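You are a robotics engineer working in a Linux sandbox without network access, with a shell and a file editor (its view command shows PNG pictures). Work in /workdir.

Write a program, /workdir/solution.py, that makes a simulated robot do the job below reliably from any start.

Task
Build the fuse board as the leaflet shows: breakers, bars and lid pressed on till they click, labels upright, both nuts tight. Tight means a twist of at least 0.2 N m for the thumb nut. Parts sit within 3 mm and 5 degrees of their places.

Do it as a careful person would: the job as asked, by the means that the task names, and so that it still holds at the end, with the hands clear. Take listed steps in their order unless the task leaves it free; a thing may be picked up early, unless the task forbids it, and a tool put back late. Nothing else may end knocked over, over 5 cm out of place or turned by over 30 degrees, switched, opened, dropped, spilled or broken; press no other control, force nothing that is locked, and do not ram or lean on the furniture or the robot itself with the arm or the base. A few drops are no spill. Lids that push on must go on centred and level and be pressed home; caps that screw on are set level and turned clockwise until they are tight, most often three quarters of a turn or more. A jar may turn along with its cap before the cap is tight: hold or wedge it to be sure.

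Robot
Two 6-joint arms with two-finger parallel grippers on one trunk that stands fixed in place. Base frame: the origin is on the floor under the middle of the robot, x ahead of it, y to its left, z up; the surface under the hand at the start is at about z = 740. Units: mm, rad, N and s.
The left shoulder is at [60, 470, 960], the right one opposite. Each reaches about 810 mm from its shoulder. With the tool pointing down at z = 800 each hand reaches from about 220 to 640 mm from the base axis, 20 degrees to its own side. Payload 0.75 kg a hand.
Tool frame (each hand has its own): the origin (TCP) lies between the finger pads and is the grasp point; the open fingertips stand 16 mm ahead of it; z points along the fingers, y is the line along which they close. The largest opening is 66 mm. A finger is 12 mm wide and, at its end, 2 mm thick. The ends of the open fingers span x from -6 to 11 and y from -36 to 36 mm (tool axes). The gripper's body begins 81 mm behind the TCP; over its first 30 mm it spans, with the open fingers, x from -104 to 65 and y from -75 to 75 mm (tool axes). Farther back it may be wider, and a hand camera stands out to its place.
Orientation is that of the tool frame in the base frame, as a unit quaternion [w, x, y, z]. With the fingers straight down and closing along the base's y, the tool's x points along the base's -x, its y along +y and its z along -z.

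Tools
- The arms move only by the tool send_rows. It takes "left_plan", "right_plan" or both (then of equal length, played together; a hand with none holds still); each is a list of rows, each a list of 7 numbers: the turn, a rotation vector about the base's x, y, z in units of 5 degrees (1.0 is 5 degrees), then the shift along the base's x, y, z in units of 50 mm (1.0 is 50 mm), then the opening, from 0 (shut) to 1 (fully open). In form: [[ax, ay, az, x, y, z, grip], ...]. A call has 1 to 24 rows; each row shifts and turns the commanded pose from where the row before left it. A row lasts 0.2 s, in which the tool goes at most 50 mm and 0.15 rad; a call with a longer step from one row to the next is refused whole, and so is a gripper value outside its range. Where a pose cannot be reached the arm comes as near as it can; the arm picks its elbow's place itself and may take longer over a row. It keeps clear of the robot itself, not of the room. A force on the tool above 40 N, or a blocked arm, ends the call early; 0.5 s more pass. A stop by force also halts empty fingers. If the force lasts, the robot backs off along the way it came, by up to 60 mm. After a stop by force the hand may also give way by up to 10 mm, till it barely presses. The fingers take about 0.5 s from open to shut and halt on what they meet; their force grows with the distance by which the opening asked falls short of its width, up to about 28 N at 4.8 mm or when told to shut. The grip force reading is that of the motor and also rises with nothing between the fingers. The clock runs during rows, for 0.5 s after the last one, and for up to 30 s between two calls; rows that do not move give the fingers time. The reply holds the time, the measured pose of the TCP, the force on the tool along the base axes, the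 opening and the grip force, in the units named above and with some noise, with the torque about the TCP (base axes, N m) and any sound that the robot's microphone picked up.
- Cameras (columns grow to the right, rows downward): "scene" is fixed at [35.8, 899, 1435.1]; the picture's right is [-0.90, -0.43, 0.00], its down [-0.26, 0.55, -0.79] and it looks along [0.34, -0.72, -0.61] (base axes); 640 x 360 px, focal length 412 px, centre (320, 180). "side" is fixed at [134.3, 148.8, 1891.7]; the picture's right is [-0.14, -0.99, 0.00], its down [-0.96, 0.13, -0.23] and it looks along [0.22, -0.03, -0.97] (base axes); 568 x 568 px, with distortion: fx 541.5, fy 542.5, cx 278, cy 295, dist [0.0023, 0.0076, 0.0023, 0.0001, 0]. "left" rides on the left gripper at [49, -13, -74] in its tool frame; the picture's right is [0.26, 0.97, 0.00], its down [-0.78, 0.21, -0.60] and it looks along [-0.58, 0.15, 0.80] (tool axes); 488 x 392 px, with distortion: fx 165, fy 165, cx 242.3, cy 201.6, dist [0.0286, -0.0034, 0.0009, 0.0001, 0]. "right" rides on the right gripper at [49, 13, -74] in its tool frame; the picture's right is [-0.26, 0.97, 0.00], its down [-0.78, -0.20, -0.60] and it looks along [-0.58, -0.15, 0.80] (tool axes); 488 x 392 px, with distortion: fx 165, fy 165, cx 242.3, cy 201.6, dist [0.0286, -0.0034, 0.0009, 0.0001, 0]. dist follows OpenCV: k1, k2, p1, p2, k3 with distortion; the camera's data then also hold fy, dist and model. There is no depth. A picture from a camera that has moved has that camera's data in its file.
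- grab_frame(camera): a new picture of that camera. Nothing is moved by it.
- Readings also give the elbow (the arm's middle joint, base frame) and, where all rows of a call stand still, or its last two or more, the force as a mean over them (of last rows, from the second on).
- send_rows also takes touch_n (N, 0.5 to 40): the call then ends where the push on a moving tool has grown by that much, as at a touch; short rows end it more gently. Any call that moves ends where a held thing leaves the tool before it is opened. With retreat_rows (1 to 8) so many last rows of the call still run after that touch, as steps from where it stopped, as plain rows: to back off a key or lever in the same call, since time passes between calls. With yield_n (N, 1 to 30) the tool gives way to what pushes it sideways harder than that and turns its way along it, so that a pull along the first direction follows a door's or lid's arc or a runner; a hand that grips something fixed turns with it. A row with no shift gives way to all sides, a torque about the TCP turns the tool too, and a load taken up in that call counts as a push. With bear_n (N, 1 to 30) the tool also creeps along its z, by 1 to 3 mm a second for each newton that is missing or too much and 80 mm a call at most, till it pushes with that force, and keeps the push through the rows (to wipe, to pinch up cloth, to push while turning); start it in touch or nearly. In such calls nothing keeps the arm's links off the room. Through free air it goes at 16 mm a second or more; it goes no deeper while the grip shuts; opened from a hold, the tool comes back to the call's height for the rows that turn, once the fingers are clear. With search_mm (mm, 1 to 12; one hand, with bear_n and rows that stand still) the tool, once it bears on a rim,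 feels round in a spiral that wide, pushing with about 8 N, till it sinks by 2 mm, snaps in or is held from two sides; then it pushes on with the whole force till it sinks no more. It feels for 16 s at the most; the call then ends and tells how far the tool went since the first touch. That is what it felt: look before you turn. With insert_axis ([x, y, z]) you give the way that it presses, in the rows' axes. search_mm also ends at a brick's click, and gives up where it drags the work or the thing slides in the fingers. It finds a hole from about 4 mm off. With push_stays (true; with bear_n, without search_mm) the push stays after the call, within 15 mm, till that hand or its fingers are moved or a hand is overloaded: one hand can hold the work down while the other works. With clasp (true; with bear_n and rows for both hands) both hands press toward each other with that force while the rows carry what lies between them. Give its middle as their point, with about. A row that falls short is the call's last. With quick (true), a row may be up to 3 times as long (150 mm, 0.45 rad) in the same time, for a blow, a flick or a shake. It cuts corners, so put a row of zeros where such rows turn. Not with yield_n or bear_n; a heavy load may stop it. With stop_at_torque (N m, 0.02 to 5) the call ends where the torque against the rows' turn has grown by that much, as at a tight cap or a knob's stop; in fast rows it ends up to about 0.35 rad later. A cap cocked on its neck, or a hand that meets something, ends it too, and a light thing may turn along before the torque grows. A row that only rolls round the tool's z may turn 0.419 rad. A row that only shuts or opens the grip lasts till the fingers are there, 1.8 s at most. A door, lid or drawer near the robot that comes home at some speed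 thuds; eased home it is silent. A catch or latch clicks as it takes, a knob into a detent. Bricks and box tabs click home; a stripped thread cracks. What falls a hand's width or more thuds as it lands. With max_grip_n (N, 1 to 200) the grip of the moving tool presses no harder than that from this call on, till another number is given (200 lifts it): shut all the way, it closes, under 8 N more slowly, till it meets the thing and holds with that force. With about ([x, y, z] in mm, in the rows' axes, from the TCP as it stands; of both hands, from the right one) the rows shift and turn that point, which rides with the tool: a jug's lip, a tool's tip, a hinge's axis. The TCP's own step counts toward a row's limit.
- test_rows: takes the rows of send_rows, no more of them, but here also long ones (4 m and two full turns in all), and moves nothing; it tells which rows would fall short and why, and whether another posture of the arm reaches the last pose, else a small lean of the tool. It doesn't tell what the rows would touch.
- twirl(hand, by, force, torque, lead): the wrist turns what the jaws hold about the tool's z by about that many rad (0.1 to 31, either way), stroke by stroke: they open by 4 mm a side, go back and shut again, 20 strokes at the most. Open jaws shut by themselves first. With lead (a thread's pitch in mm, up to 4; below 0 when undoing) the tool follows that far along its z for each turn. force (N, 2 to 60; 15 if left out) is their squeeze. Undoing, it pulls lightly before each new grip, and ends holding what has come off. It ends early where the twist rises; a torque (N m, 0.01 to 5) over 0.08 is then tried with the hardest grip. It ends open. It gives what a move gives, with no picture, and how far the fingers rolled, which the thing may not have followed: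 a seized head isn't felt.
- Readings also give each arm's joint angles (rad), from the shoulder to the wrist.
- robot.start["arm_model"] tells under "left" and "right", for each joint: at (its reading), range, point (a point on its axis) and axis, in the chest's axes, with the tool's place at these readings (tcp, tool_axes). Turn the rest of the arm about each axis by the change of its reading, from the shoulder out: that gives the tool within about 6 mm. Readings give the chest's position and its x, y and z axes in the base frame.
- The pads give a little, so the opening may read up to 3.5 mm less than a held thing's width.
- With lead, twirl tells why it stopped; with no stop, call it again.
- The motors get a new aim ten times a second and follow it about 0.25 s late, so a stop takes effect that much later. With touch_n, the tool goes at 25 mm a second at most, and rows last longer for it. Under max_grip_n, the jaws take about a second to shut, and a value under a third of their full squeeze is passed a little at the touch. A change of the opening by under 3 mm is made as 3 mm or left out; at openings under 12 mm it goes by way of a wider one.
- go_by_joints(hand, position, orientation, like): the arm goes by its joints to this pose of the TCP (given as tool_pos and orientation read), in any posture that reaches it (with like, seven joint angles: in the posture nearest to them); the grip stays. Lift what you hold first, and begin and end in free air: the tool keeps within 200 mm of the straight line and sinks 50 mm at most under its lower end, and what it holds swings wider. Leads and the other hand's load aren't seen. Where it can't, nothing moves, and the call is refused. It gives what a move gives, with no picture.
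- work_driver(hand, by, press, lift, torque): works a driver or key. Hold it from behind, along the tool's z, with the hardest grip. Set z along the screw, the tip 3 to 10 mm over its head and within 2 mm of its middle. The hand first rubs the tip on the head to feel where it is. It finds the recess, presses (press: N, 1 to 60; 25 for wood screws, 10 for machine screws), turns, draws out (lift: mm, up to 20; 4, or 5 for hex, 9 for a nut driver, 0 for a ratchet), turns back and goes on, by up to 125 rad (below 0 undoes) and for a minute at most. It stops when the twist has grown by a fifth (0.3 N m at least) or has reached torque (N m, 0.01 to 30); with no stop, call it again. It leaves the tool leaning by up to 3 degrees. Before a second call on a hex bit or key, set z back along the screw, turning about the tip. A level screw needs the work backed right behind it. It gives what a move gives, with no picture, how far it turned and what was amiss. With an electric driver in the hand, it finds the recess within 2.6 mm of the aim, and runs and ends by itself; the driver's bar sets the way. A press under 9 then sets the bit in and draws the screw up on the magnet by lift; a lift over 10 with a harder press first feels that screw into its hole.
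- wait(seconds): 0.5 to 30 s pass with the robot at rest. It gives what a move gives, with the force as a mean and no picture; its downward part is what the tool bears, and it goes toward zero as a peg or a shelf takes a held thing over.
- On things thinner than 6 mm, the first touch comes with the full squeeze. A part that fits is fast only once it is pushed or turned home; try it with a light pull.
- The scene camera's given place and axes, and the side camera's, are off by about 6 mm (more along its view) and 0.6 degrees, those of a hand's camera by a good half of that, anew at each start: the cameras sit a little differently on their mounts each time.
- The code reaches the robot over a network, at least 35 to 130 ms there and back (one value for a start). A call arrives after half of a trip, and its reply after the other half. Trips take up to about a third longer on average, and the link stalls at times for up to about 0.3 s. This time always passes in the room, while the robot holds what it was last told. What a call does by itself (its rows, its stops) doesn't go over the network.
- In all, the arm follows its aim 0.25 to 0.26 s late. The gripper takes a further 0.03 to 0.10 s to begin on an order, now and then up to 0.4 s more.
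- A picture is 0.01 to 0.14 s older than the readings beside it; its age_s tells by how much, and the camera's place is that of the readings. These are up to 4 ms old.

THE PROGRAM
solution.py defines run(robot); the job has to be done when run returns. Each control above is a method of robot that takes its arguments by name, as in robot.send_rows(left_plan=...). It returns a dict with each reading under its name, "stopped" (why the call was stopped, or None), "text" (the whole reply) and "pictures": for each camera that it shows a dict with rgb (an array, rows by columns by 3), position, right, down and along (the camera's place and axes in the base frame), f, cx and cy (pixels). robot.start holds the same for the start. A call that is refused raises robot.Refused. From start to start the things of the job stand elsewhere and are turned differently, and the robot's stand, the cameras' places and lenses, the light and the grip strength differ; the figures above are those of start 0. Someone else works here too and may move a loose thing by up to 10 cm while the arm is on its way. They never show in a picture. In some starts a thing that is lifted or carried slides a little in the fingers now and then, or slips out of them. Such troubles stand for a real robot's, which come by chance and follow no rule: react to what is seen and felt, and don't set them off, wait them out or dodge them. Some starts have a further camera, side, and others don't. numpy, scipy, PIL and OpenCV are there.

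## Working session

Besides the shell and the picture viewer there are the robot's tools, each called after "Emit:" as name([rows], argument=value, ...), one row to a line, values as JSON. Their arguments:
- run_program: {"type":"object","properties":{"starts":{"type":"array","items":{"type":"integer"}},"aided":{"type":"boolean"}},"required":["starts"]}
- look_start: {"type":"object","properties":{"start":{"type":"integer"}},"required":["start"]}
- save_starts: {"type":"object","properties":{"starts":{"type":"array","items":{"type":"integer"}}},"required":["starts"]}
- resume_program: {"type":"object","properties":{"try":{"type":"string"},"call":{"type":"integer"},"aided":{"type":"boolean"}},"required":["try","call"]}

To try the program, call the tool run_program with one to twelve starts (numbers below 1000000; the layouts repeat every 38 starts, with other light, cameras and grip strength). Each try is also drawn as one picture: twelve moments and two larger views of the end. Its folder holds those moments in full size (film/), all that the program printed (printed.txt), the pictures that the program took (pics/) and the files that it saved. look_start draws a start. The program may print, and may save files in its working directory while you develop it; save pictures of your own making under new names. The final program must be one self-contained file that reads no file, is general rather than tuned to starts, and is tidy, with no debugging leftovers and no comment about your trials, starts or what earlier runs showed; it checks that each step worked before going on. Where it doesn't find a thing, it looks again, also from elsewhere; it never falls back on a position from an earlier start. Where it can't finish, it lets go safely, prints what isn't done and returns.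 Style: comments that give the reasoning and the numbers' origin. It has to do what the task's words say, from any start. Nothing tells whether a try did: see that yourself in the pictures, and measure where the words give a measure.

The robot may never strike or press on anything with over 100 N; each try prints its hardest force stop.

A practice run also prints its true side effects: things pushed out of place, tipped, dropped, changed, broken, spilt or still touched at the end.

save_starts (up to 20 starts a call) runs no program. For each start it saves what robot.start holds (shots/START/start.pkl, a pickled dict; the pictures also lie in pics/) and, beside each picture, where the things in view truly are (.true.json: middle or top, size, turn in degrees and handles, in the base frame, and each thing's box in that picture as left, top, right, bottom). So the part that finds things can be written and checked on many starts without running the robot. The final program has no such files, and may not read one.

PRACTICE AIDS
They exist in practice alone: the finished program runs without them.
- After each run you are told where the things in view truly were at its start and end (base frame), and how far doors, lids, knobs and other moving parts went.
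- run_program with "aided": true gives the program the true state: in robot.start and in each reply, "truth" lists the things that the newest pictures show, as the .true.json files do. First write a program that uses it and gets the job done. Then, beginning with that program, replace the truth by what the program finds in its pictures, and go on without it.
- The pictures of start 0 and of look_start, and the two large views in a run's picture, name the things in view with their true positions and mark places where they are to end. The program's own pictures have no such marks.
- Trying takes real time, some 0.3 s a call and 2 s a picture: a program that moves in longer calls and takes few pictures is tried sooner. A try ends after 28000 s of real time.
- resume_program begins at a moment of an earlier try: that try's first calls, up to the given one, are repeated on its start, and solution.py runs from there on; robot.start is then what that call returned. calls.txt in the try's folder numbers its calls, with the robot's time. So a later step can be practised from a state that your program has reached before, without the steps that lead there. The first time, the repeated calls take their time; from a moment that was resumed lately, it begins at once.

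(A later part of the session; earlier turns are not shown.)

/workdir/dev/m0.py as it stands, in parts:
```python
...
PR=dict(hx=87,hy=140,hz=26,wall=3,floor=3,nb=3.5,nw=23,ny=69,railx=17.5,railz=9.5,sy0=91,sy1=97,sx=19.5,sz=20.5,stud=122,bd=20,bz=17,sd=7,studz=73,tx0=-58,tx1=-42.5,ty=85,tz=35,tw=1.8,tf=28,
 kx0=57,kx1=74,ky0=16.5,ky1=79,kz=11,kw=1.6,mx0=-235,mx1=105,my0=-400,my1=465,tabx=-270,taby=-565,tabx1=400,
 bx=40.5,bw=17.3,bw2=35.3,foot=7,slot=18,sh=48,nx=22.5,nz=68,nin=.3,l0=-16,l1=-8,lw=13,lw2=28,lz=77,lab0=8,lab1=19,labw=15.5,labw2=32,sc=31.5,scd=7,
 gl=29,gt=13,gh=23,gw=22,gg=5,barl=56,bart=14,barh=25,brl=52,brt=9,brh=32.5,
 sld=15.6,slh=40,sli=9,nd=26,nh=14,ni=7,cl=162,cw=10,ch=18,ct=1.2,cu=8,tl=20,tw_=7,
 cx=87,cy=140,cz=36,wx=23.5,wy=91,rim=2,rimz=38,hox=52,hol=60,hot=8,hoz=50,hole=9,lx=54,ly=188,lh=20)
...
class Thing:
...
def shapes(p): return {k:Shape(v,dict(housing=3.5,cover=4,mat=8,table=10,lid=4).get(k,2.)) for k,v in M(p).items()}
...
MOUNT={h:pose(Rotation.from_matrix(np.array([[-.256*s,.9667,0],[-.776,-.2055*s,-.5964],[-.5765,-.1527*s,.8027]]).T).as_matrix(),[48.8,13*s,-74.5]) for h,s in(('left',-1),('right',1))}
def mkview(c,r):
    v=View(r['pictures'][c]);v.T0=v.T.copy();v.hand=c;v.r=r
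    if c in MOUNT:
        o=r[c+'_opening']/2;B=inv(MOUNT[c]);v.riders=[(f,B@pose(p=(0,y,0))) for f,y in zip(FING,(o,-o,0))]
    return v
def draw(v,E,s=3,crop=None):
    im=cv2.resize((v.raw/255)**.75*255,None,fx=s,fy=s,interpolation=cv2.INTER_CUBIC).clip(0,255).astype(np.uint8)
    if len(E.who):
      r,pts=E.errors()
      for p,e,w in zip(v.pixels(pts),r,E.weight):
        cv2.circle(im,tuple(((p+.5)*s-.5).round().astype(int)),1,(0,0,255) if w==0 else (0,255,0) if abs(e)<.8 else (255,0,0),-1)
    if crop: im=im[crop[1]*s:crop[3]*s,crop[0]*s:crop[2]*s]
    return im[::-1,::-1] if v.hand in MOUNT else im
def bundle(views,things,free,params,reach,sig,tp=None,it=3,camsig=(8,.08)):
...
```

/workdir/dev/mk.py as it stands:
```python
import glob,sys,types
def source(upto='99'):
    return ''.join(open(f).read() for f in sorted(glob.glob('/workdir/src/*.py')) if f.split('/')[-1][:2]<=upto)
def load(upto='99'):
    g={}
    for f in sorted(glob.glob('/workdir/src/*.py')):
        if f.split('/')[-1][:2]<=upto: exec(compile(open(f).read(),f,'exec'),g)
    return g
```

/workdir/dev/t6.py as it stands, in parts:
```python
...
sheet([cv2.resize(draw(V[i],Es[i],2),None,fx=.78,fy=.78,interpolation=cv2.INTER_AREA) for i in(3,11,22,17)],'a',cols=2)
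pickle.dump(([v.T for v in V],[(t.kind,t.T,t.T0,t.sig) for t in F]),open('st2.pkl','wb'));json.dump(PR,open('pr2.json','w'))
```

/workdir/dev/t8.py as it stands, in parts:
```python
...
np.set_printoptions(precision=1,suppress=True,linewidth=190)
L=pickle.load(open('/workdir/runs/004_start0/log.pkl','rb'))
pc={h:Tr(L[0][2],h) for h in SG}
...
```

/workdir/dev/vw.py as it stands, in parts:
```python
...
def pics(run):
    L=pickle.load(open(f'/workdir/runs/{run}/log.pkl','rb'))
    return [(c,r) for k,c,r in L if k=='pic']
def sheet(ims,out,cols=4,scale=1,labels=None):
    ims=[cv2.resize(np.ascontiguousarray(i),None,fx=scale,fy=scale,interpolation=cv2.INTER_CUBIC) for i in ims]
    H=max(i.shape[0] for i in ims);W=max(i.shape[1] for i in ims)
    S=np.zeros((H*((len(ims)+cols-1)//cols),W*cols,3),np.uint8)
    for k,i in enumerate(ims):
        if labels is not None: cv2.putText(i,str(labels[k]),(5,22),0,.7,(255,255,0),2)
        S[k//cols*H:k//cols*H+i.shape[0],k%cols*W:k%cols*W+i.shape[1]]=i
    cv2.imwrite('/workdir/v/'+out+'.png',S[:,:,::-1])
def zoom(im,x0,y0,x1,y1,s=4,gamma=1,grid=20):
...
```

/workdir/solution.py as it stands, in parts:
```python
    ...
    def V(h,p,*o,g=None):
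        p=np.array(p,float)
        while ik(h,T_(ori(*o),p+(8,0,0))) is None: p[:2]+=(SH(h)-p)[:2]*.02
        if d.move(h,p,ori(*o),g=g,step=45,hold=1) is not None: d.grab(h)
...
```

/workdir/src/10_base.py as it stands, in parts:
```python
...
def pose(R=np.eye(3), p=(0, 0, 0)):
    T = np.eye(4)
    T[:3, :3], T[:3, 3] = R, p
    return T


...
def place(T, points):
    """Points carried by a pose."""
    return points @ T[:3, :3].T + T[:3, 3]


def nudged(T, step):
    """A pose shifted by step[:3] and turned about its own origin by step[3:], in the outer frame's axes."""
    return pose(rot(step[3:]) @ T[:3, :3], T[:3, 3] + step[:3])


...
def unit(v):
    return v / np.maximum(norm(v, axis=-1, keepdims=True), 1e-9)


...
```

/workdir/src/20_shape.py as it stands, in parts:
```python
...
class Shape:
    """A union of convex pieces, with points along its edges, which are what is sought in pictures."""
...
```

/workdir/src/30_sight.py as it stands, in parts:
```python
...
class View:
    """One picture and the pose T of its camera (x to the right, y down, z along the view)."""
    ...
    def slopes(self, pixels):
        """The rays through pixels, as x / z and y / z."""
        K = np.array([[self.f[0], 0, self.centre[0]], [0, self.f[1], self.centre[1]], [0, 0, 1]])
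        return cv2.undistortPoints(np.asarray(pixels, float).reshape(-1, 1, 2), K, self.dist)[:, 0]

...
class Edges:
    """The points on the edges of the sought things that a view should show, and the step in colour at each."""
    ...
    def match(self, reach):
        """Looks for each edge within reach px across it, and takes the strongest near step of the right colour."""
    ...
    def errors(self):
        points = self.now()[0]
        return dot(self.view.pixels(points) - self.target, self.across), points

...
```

View /workdir/v/a.png

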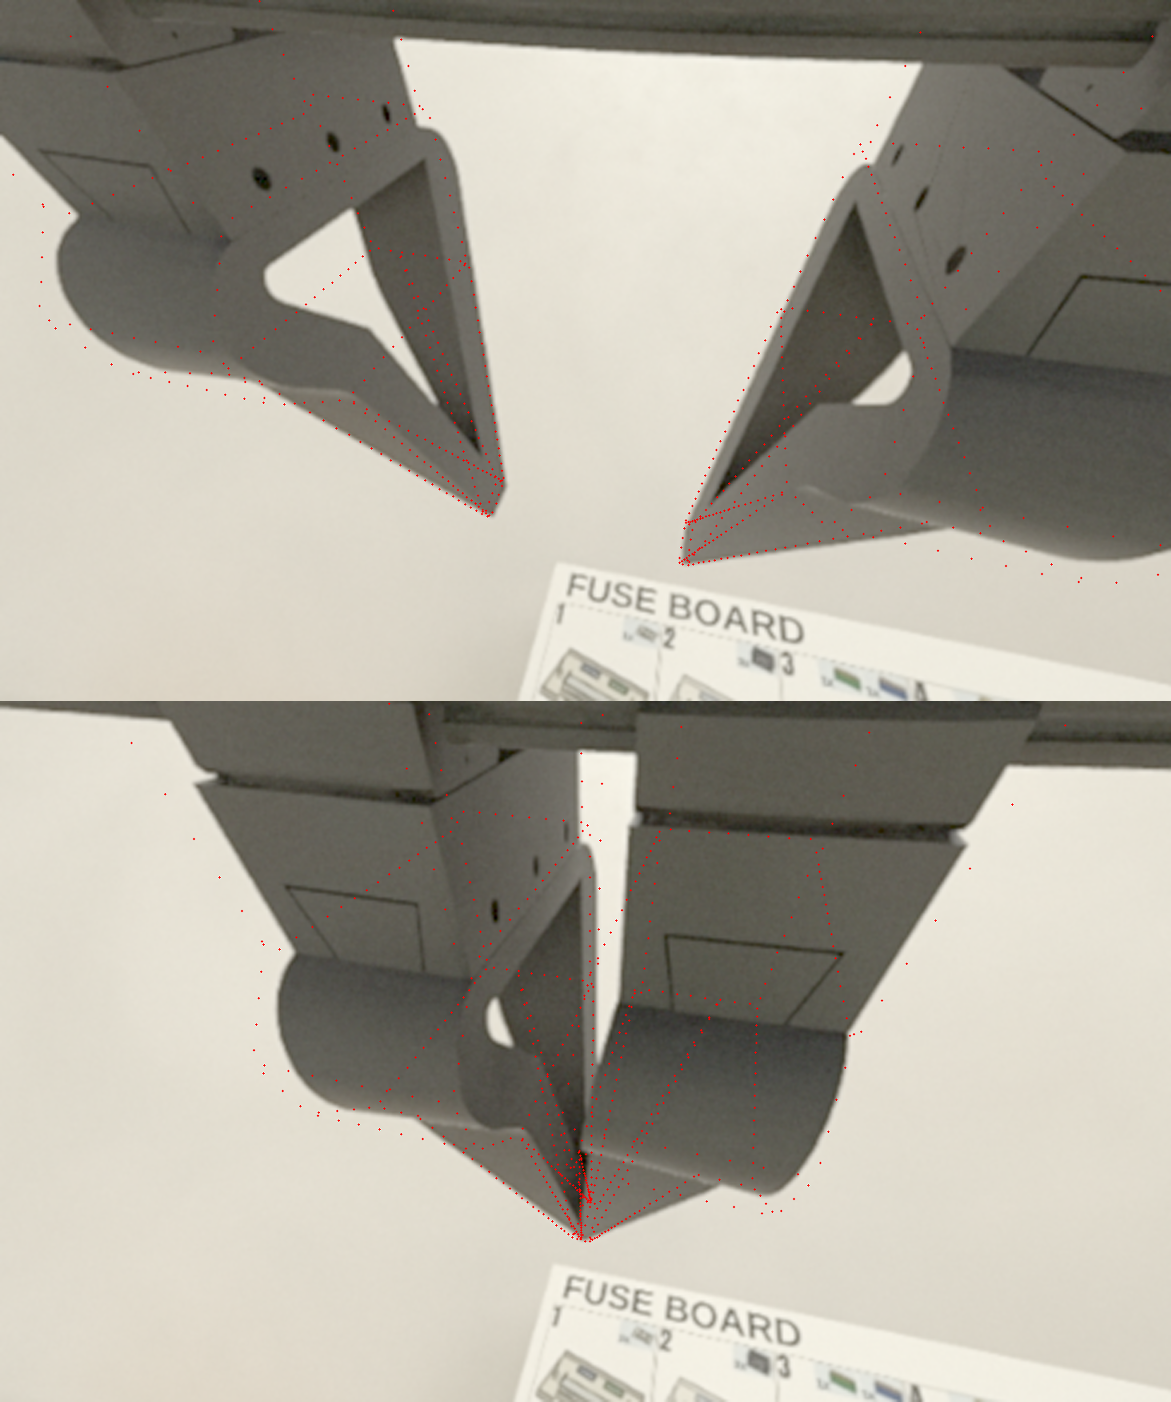

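```bash
cd /workdir/dev; cat > t13.py <<'E'
from m0 import *;from vw import pics,sheet,zoom;import lib0
np.set_printoptions(precision=2,suppress=True,linewidth=200)
FP=dict(zt=17,x0=-3,x1=8,y0=0,t=1.5,xa=-18,xb=17,yi=4,yo=18,bx=17,bz=-46,br=10,by0=5,by1=24,kx=19,ky0=6.4,ky1=24.5,xc=-21,zc=-54,pz=-81,px=-22)
def FM(p,s):
    P=types.SimpleNamespace(**p);S=lambda a,b:sorted((s*a,s*b))
    blade=[(x,s*y,P.zt) for x in(P.x0,P.x1) for y in(P.y0,P.y0+P.t)]+[(x,s*y,-35) for x in(P.xa,P.xb) for y in(P.yi,P.yo)]
    back=[(x,s*y,-35) for x in(P.xa,P.xb) for y in(P.yi,P.yo)]+[(x,s*y,-56) for x in(P.xc,P.xb) for y in(P.ky0-.5,P.ky1)]
    bump=rod(P.bx,P.bz,2*P.br,(s*P.by0,s*P.by1),'black',axis=1)
    return [(np.array(blade,float),'black',True),(np.array(back,float),'black',True),bump,box(2*P.kx,(s*P.ky0,s*P.ky1),(-90,-56),'black')]
G=[]
for s in range(38):
    r=lib0.load(s)
    for h in('left','right'): G.append([h,MOUNT[h].copy(),[(h,r)]])
P=pics('006_start0');G[0][2]+=P[14:18];G[1][2]+=P[10:14]
for g in G: g[2]=[(View(r['pictures'][c]),r[c+'_opening']) for c,r in g[2]]
names=[k for k in FP if k not in('zc','pz','px')];n=len(names)
palm=Thing('palm',np.eye(4),Shape([box((-22,22),150,(-110,-81),'black')]));palm.plain=False
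for reach,sig in((12,6),(9,4),(6,2),(4,1.5),(3,1),(2,.7),(2,.7)):
    SH={s:Shape(FM(FP,s),1.5) for s in(1,-1)};D={}
    for s in SH:
        b0=np.vstack([c for c,_,_ in FM(FP,s)]);rc=SH[s].recipe;D[s]=np.zeros((len(rc),3,n))
        for j,k in enumerate(names):
            d=(np.vstack([c for c,_,_ in FM({**FP,k:FP[k]+.01},s)])-b0)/.01;D[s][:,:,j]=d[rc[:,0].astype(int)]*(1-rc[:,2:])+d[rc[:,1].astype(int)]*rc[:,2:]
    N=n+6*len(G);H=np.zeros((N,N));b=np.zeros(N);al=[];ag=[]
    for i,(h,T,vs) in enumerate(G):
        idx=np.r_[np.arange(n),n+6*i+np.arange(6)]
        for v,o in vs:
            v.T=T;F=[Thing(s,pose(p=(0,s*o/2,0)),SH[s]) for s in(1,-1)];E=Edges(v,F+[palm],F)
            sil=(E.tones[0]!=E.tones[1]).any(1)&((E.tones.max(2)>60).any(0));E.sure[:]=sil;E.expected=unit(E.tones[1]-E.tones[0])*sil[:,None];E.trust=sil*1.
            E.match(reach);r,pts=E.errors();a=E.across*v.f;g=np.c_[a,-dot(a,pts[:,:2])/pts[:,2]]/pts[:,2:]@T[:3,:3].T;W=place(T,pts)
            J=np.zeros((len(r),n+6));J[:,n:]=-np.c_[g,np.cross(W-T[:3,3],g)]
            for k,s in enumerate((1,-1)): m=E.who==k;J[m,:n]=np.einsum('ki,kij->kj',g[m],D[s][E.sample[m]])
            w=E.weight/(1+(r/sig)**2)**2/2**2*(1 if len(vs)==1 else 6);H[np.ix_(idx,idx)]+=J.T@(J*w[:,None]);b[idx]-=J.T@(w*r);al.append(np.abs(r[E.weight>.3]));v.E=E
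        w=1/np.array([2.5,2.5,3.5,.006,.006,.006])**2;j=n+6*i;H[j:j+6,j:j+6]+=np.diag(w);b[j:j+6]+=w*gap(T,MOUNT[h])
    H[:n,:n]+=np.eye(n)/2**2;x=np.linalg.solve(H,b)
    for j,k in enumerate(names): FP[k]+=x[j]
    for i,g in enumerate(G): g[1]=nudged(g[1],x[n+6*i:n+6*i+6])
    print(np.median(np.concatenate(al)),flush=True)
print({k:round(float(v),2) for k,v in FP.items()});print(np.sqrt(np.diag(np.linalg.inv(H)))[:n])
A=np.array([gap(T,MOUNT[h]) for h,T,_ in G]);A=np.array([np.r_[-a[:3]@MOUNT[g[0]][:3,:3],a[3:]/DEG] for a,g in zip(A,G)]);print(A[0::2].mean(0),A[1::2].mean(0),A.std(0),np.abs(A).max(0),A[:2])
ims=[]
for v,o in (G[0][2][2],G[1][2][3],G[30][2][0],G[17][2][0]): v.hand='left';ims.append(draw(v,v.E,2,(60,150,440,392)))
sheet(ims,'a',cols=2);json.dump(FP,open('fp.json','w'));pickle.dump([g[1] for g in G],open('mounts.pkl','wb'))
E
time python t13.py
```

```text
3.436173330003274
1.76060079679083
0.9121444935595673
0.5348956978715487
0.37640975838470775
0.27738557121481006
0.22101294726717177
{'zt': 15.74, 'x0': -2.34, 'x1': 7.57, 'y0': -0.03, 't': 1.41, 'xa': -20.66, 'xb': 17.84, 'yi': 5.0, 'yo': 23.09, 'bx': 17.0, 'bz': -49.57, 'br': 9.76, 'by0': 4.37, 'by1': 24.8, 'kx': 19.72, 'ky0': 7.62, 'ky1': 23.53, 'xc': -28.0, 'zc': -54.0, 'pz': -81.0, 'px': -22.0}
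[0.23 0.17 0.16 0.06 0.22 0.18 0.13 0.07 0.27 0.19 0.11 0.11 0.11 0.13 0.13 0.07 0.3  0.16]
[0.1  1.28 0.15 0.05 0.01 0.07] [ 0.44  1.14 -0.09  0.05  0.01 -0.07] [1.35 1.3  2.99 0.12 0.11 0.15] [3.32 4.19 5.73 0.29 0.28 0.35] [[ 0.43  1.86 -3.15  0.23  0.08 -0.08]
 [-1.24  1.56 -0.05  0.06  0.07 -0.03]]
real	0m4.140s
user	0m3.945s
sys	0m0.468s
```

View /workdir/v/a.png

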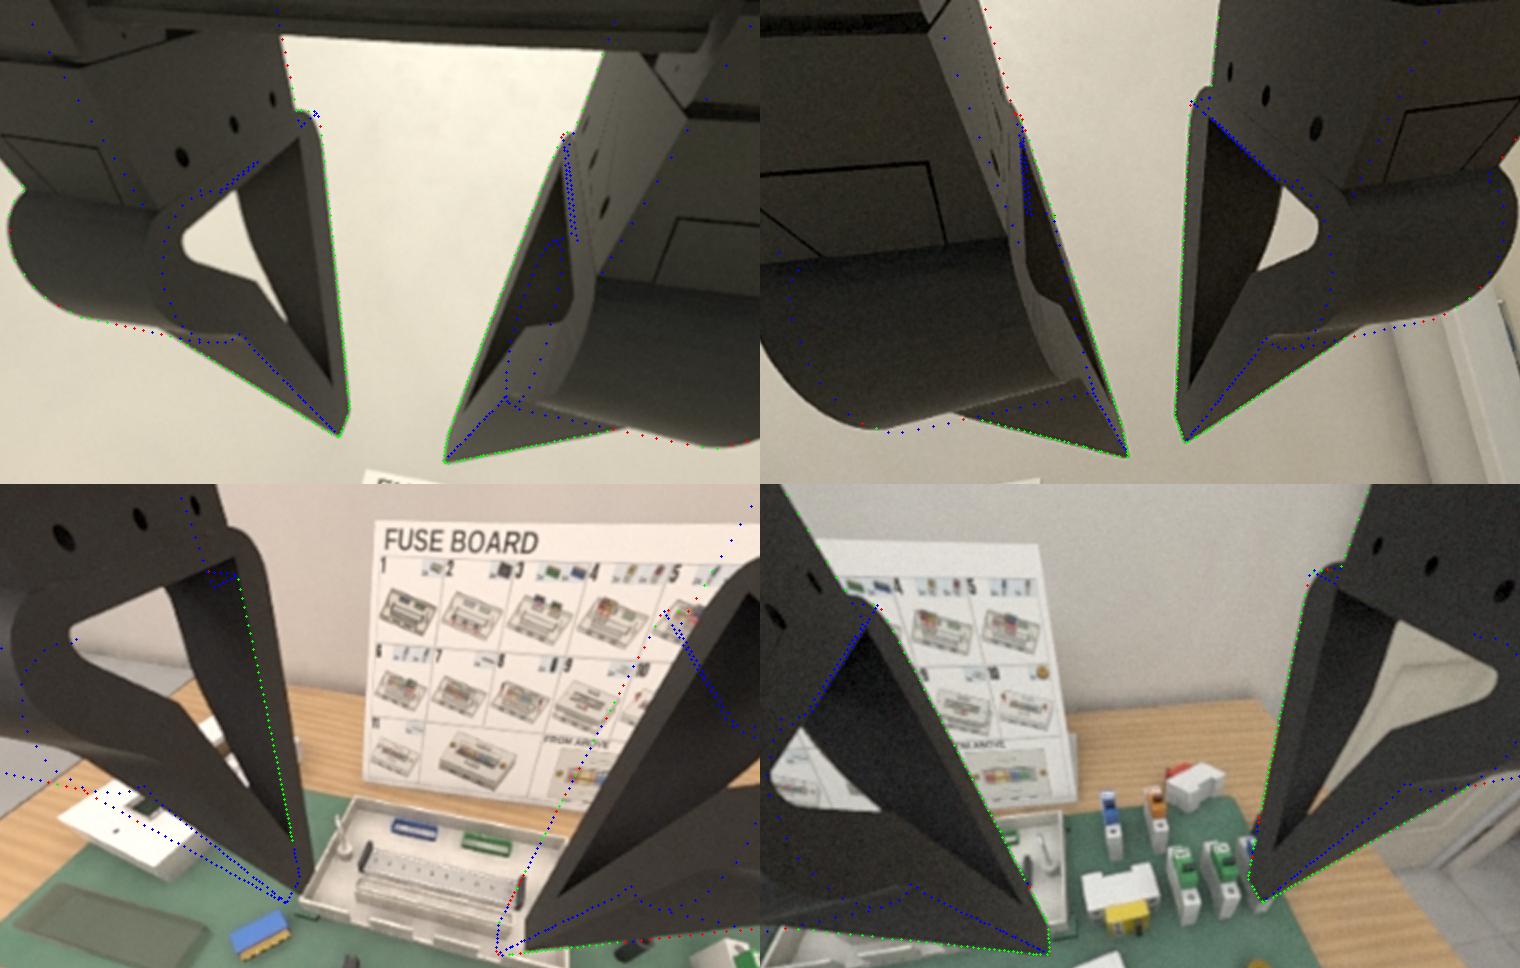

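```bash
cd /workdir/dev; cat > t14.py <<'E'
from m0 import *;from vw import pics,sheet,zoom;import time
P=pics('004_start0');org=np.array([529.6,100,748.])
PR.update(json.load(open('pr2.json')));PR.update(kw=2,rim=2.5,kx0=54,kx1=72,ky0=17.5,ky1=78.5,kz=11,floor=3,nb=5,tw=2.5,tf=27)
for k in('hz','railz','sz','bz','studz','tz'): PR[k]+=.7
S=shapes(PR);V=[mkview(*p) for p in P];cams,objs=pickle.load(open('st2.pkl','rb'))
for v,T in zip(V,cams): v.T=T;v.T1=T.copy()
F=[]
for k,T,T0,sig in objs:
    t=Thing(k,T,S[k]);t.T0=T0;t.sig=sig;F.append(t)
F[-1].T[2,3]=F[-1].T0[2,3]=748;F[-1].sig[2]=.001
O1,O2=[t for t in F if t.kind=='orange'];W=[Thing(k,pose(p=org),S[k]) for k in('table','mat')]
def th(v):
    i=V.index(v);return W+[t for t in F if t is not(O2 if i<=36 else O1)]
par=[k for k in PR if k not in('tabx1','tf','ct','kw','rim','floor','tw')]
for reach,sig in((4,2),(3,1.5),(3,1),(2,.8)):
    Es,m,sd=bundle(V,th,F,par,reach,sig,camsig=(3,.03));S=shapes(PR)
    for t in F+W: t.shape=S[t.kind]
print(m,{k:round(float(PR[k]),1) for k in par[:34]+par[-16:]})
pickle.dump(([v.T for v in V],[(t.kind,t.T,t.T0,t.sig) for t in F]),open('st3.pkl','wb'));json.dump(PR,open('pr3.json','w'))
def onz(v,uv,z):
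    d=v.T[:3,:3]@np.r_[v.slopes([uv])[0],1];return (v.T[:3,3]+d*(z-v.T[2,3])/d[2]).round(0)
g=lambda i,*a,**k:zoom(np.ascontiguousarray(V[i].raw.astype(np.uint8)[::-1,::-1]),*a,**k,grid=0,gamma=.8)
sheet([g(7,150,170,310,260,s=4),g(8,290,220,450,310,s=4),g(4,150,170,310,260,s=4),g(13,160,190,320,280,s=4),g(24,130,260,290,350,s=4),g(9,328,230,488,320,s=4),g(19,160,230,320,320,s=4),g(23,200,230,360,320,s=4)],'a',cols=2)
v=V[48];cv2.imwrite('../v/b.png',v.raw[:,:,::-1])
for uv,z in(((540,349),833),((200,396),833),((184,170),740),((367,158),740),((162,36),1000),((380,24),1000)):print(onz(v,uv,z))
E
time python t14.py
```

```text
0.2476258779088541 {'hx': 86.9, 'hy': 140.0, 'hz': 27.1, 'wall': 3.3, 'nb': 7.1, 'nw': 23.3, 'ny': 70.1, 'railx': 17.8, 'railz': 10.6, 'sy0': 90.4, 'sy1': 97.6, 'sx': 19.6, 'sz': 20.4, 'stud': 121.8, 'bd': 18.1, 'bz': 19.1, 'sd': 5.9, 'studz': 72.3, 'tx0': -59.1, 'tx1': -41.8, 'ty': 85.7, 'tz': 36.5, 'kx0': 53.7, 'kx1': 73.7, 'ky0': 17.1, 'ky1': 78.9, 'kz': 12.1, 'mx0': -231.8, 'mx1': 106.6, 'my0': -404.2, 'my1': 463.2, 'tabx': -270.7, 'taby': -566.0, 'bx': 40.3, 'tl': 21.1, 'tw_': 7.2, 'cx': 86.9, 'cy': 139.6, 'cz': 34.4, 'wx': 23.2, 'wy': 90.1, 'rimz': 39.5, 'hox': 54.8, 'hol': 61.7, 'hot': 8.6, 'hoz': 47.4, 'hole': 7.4, 'lx': 57.3, 'ly': 191.2, 'lh': 24.0}
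[ 204. -380.  833.]
[204. 290. 833.]
[723. 286. 740.]
[ 696. -137.  740.]
[ 872.  269. 1000.]
[ 842. -145. 1000.][ WARN:0@16.543] global loadsave.cpp:1063 imwrite_ Unsupported depth image for selected encoder is fallbacked to CV_8U.

real	0m16.707s
user	0m23.989s
sys	0m0.516s
```

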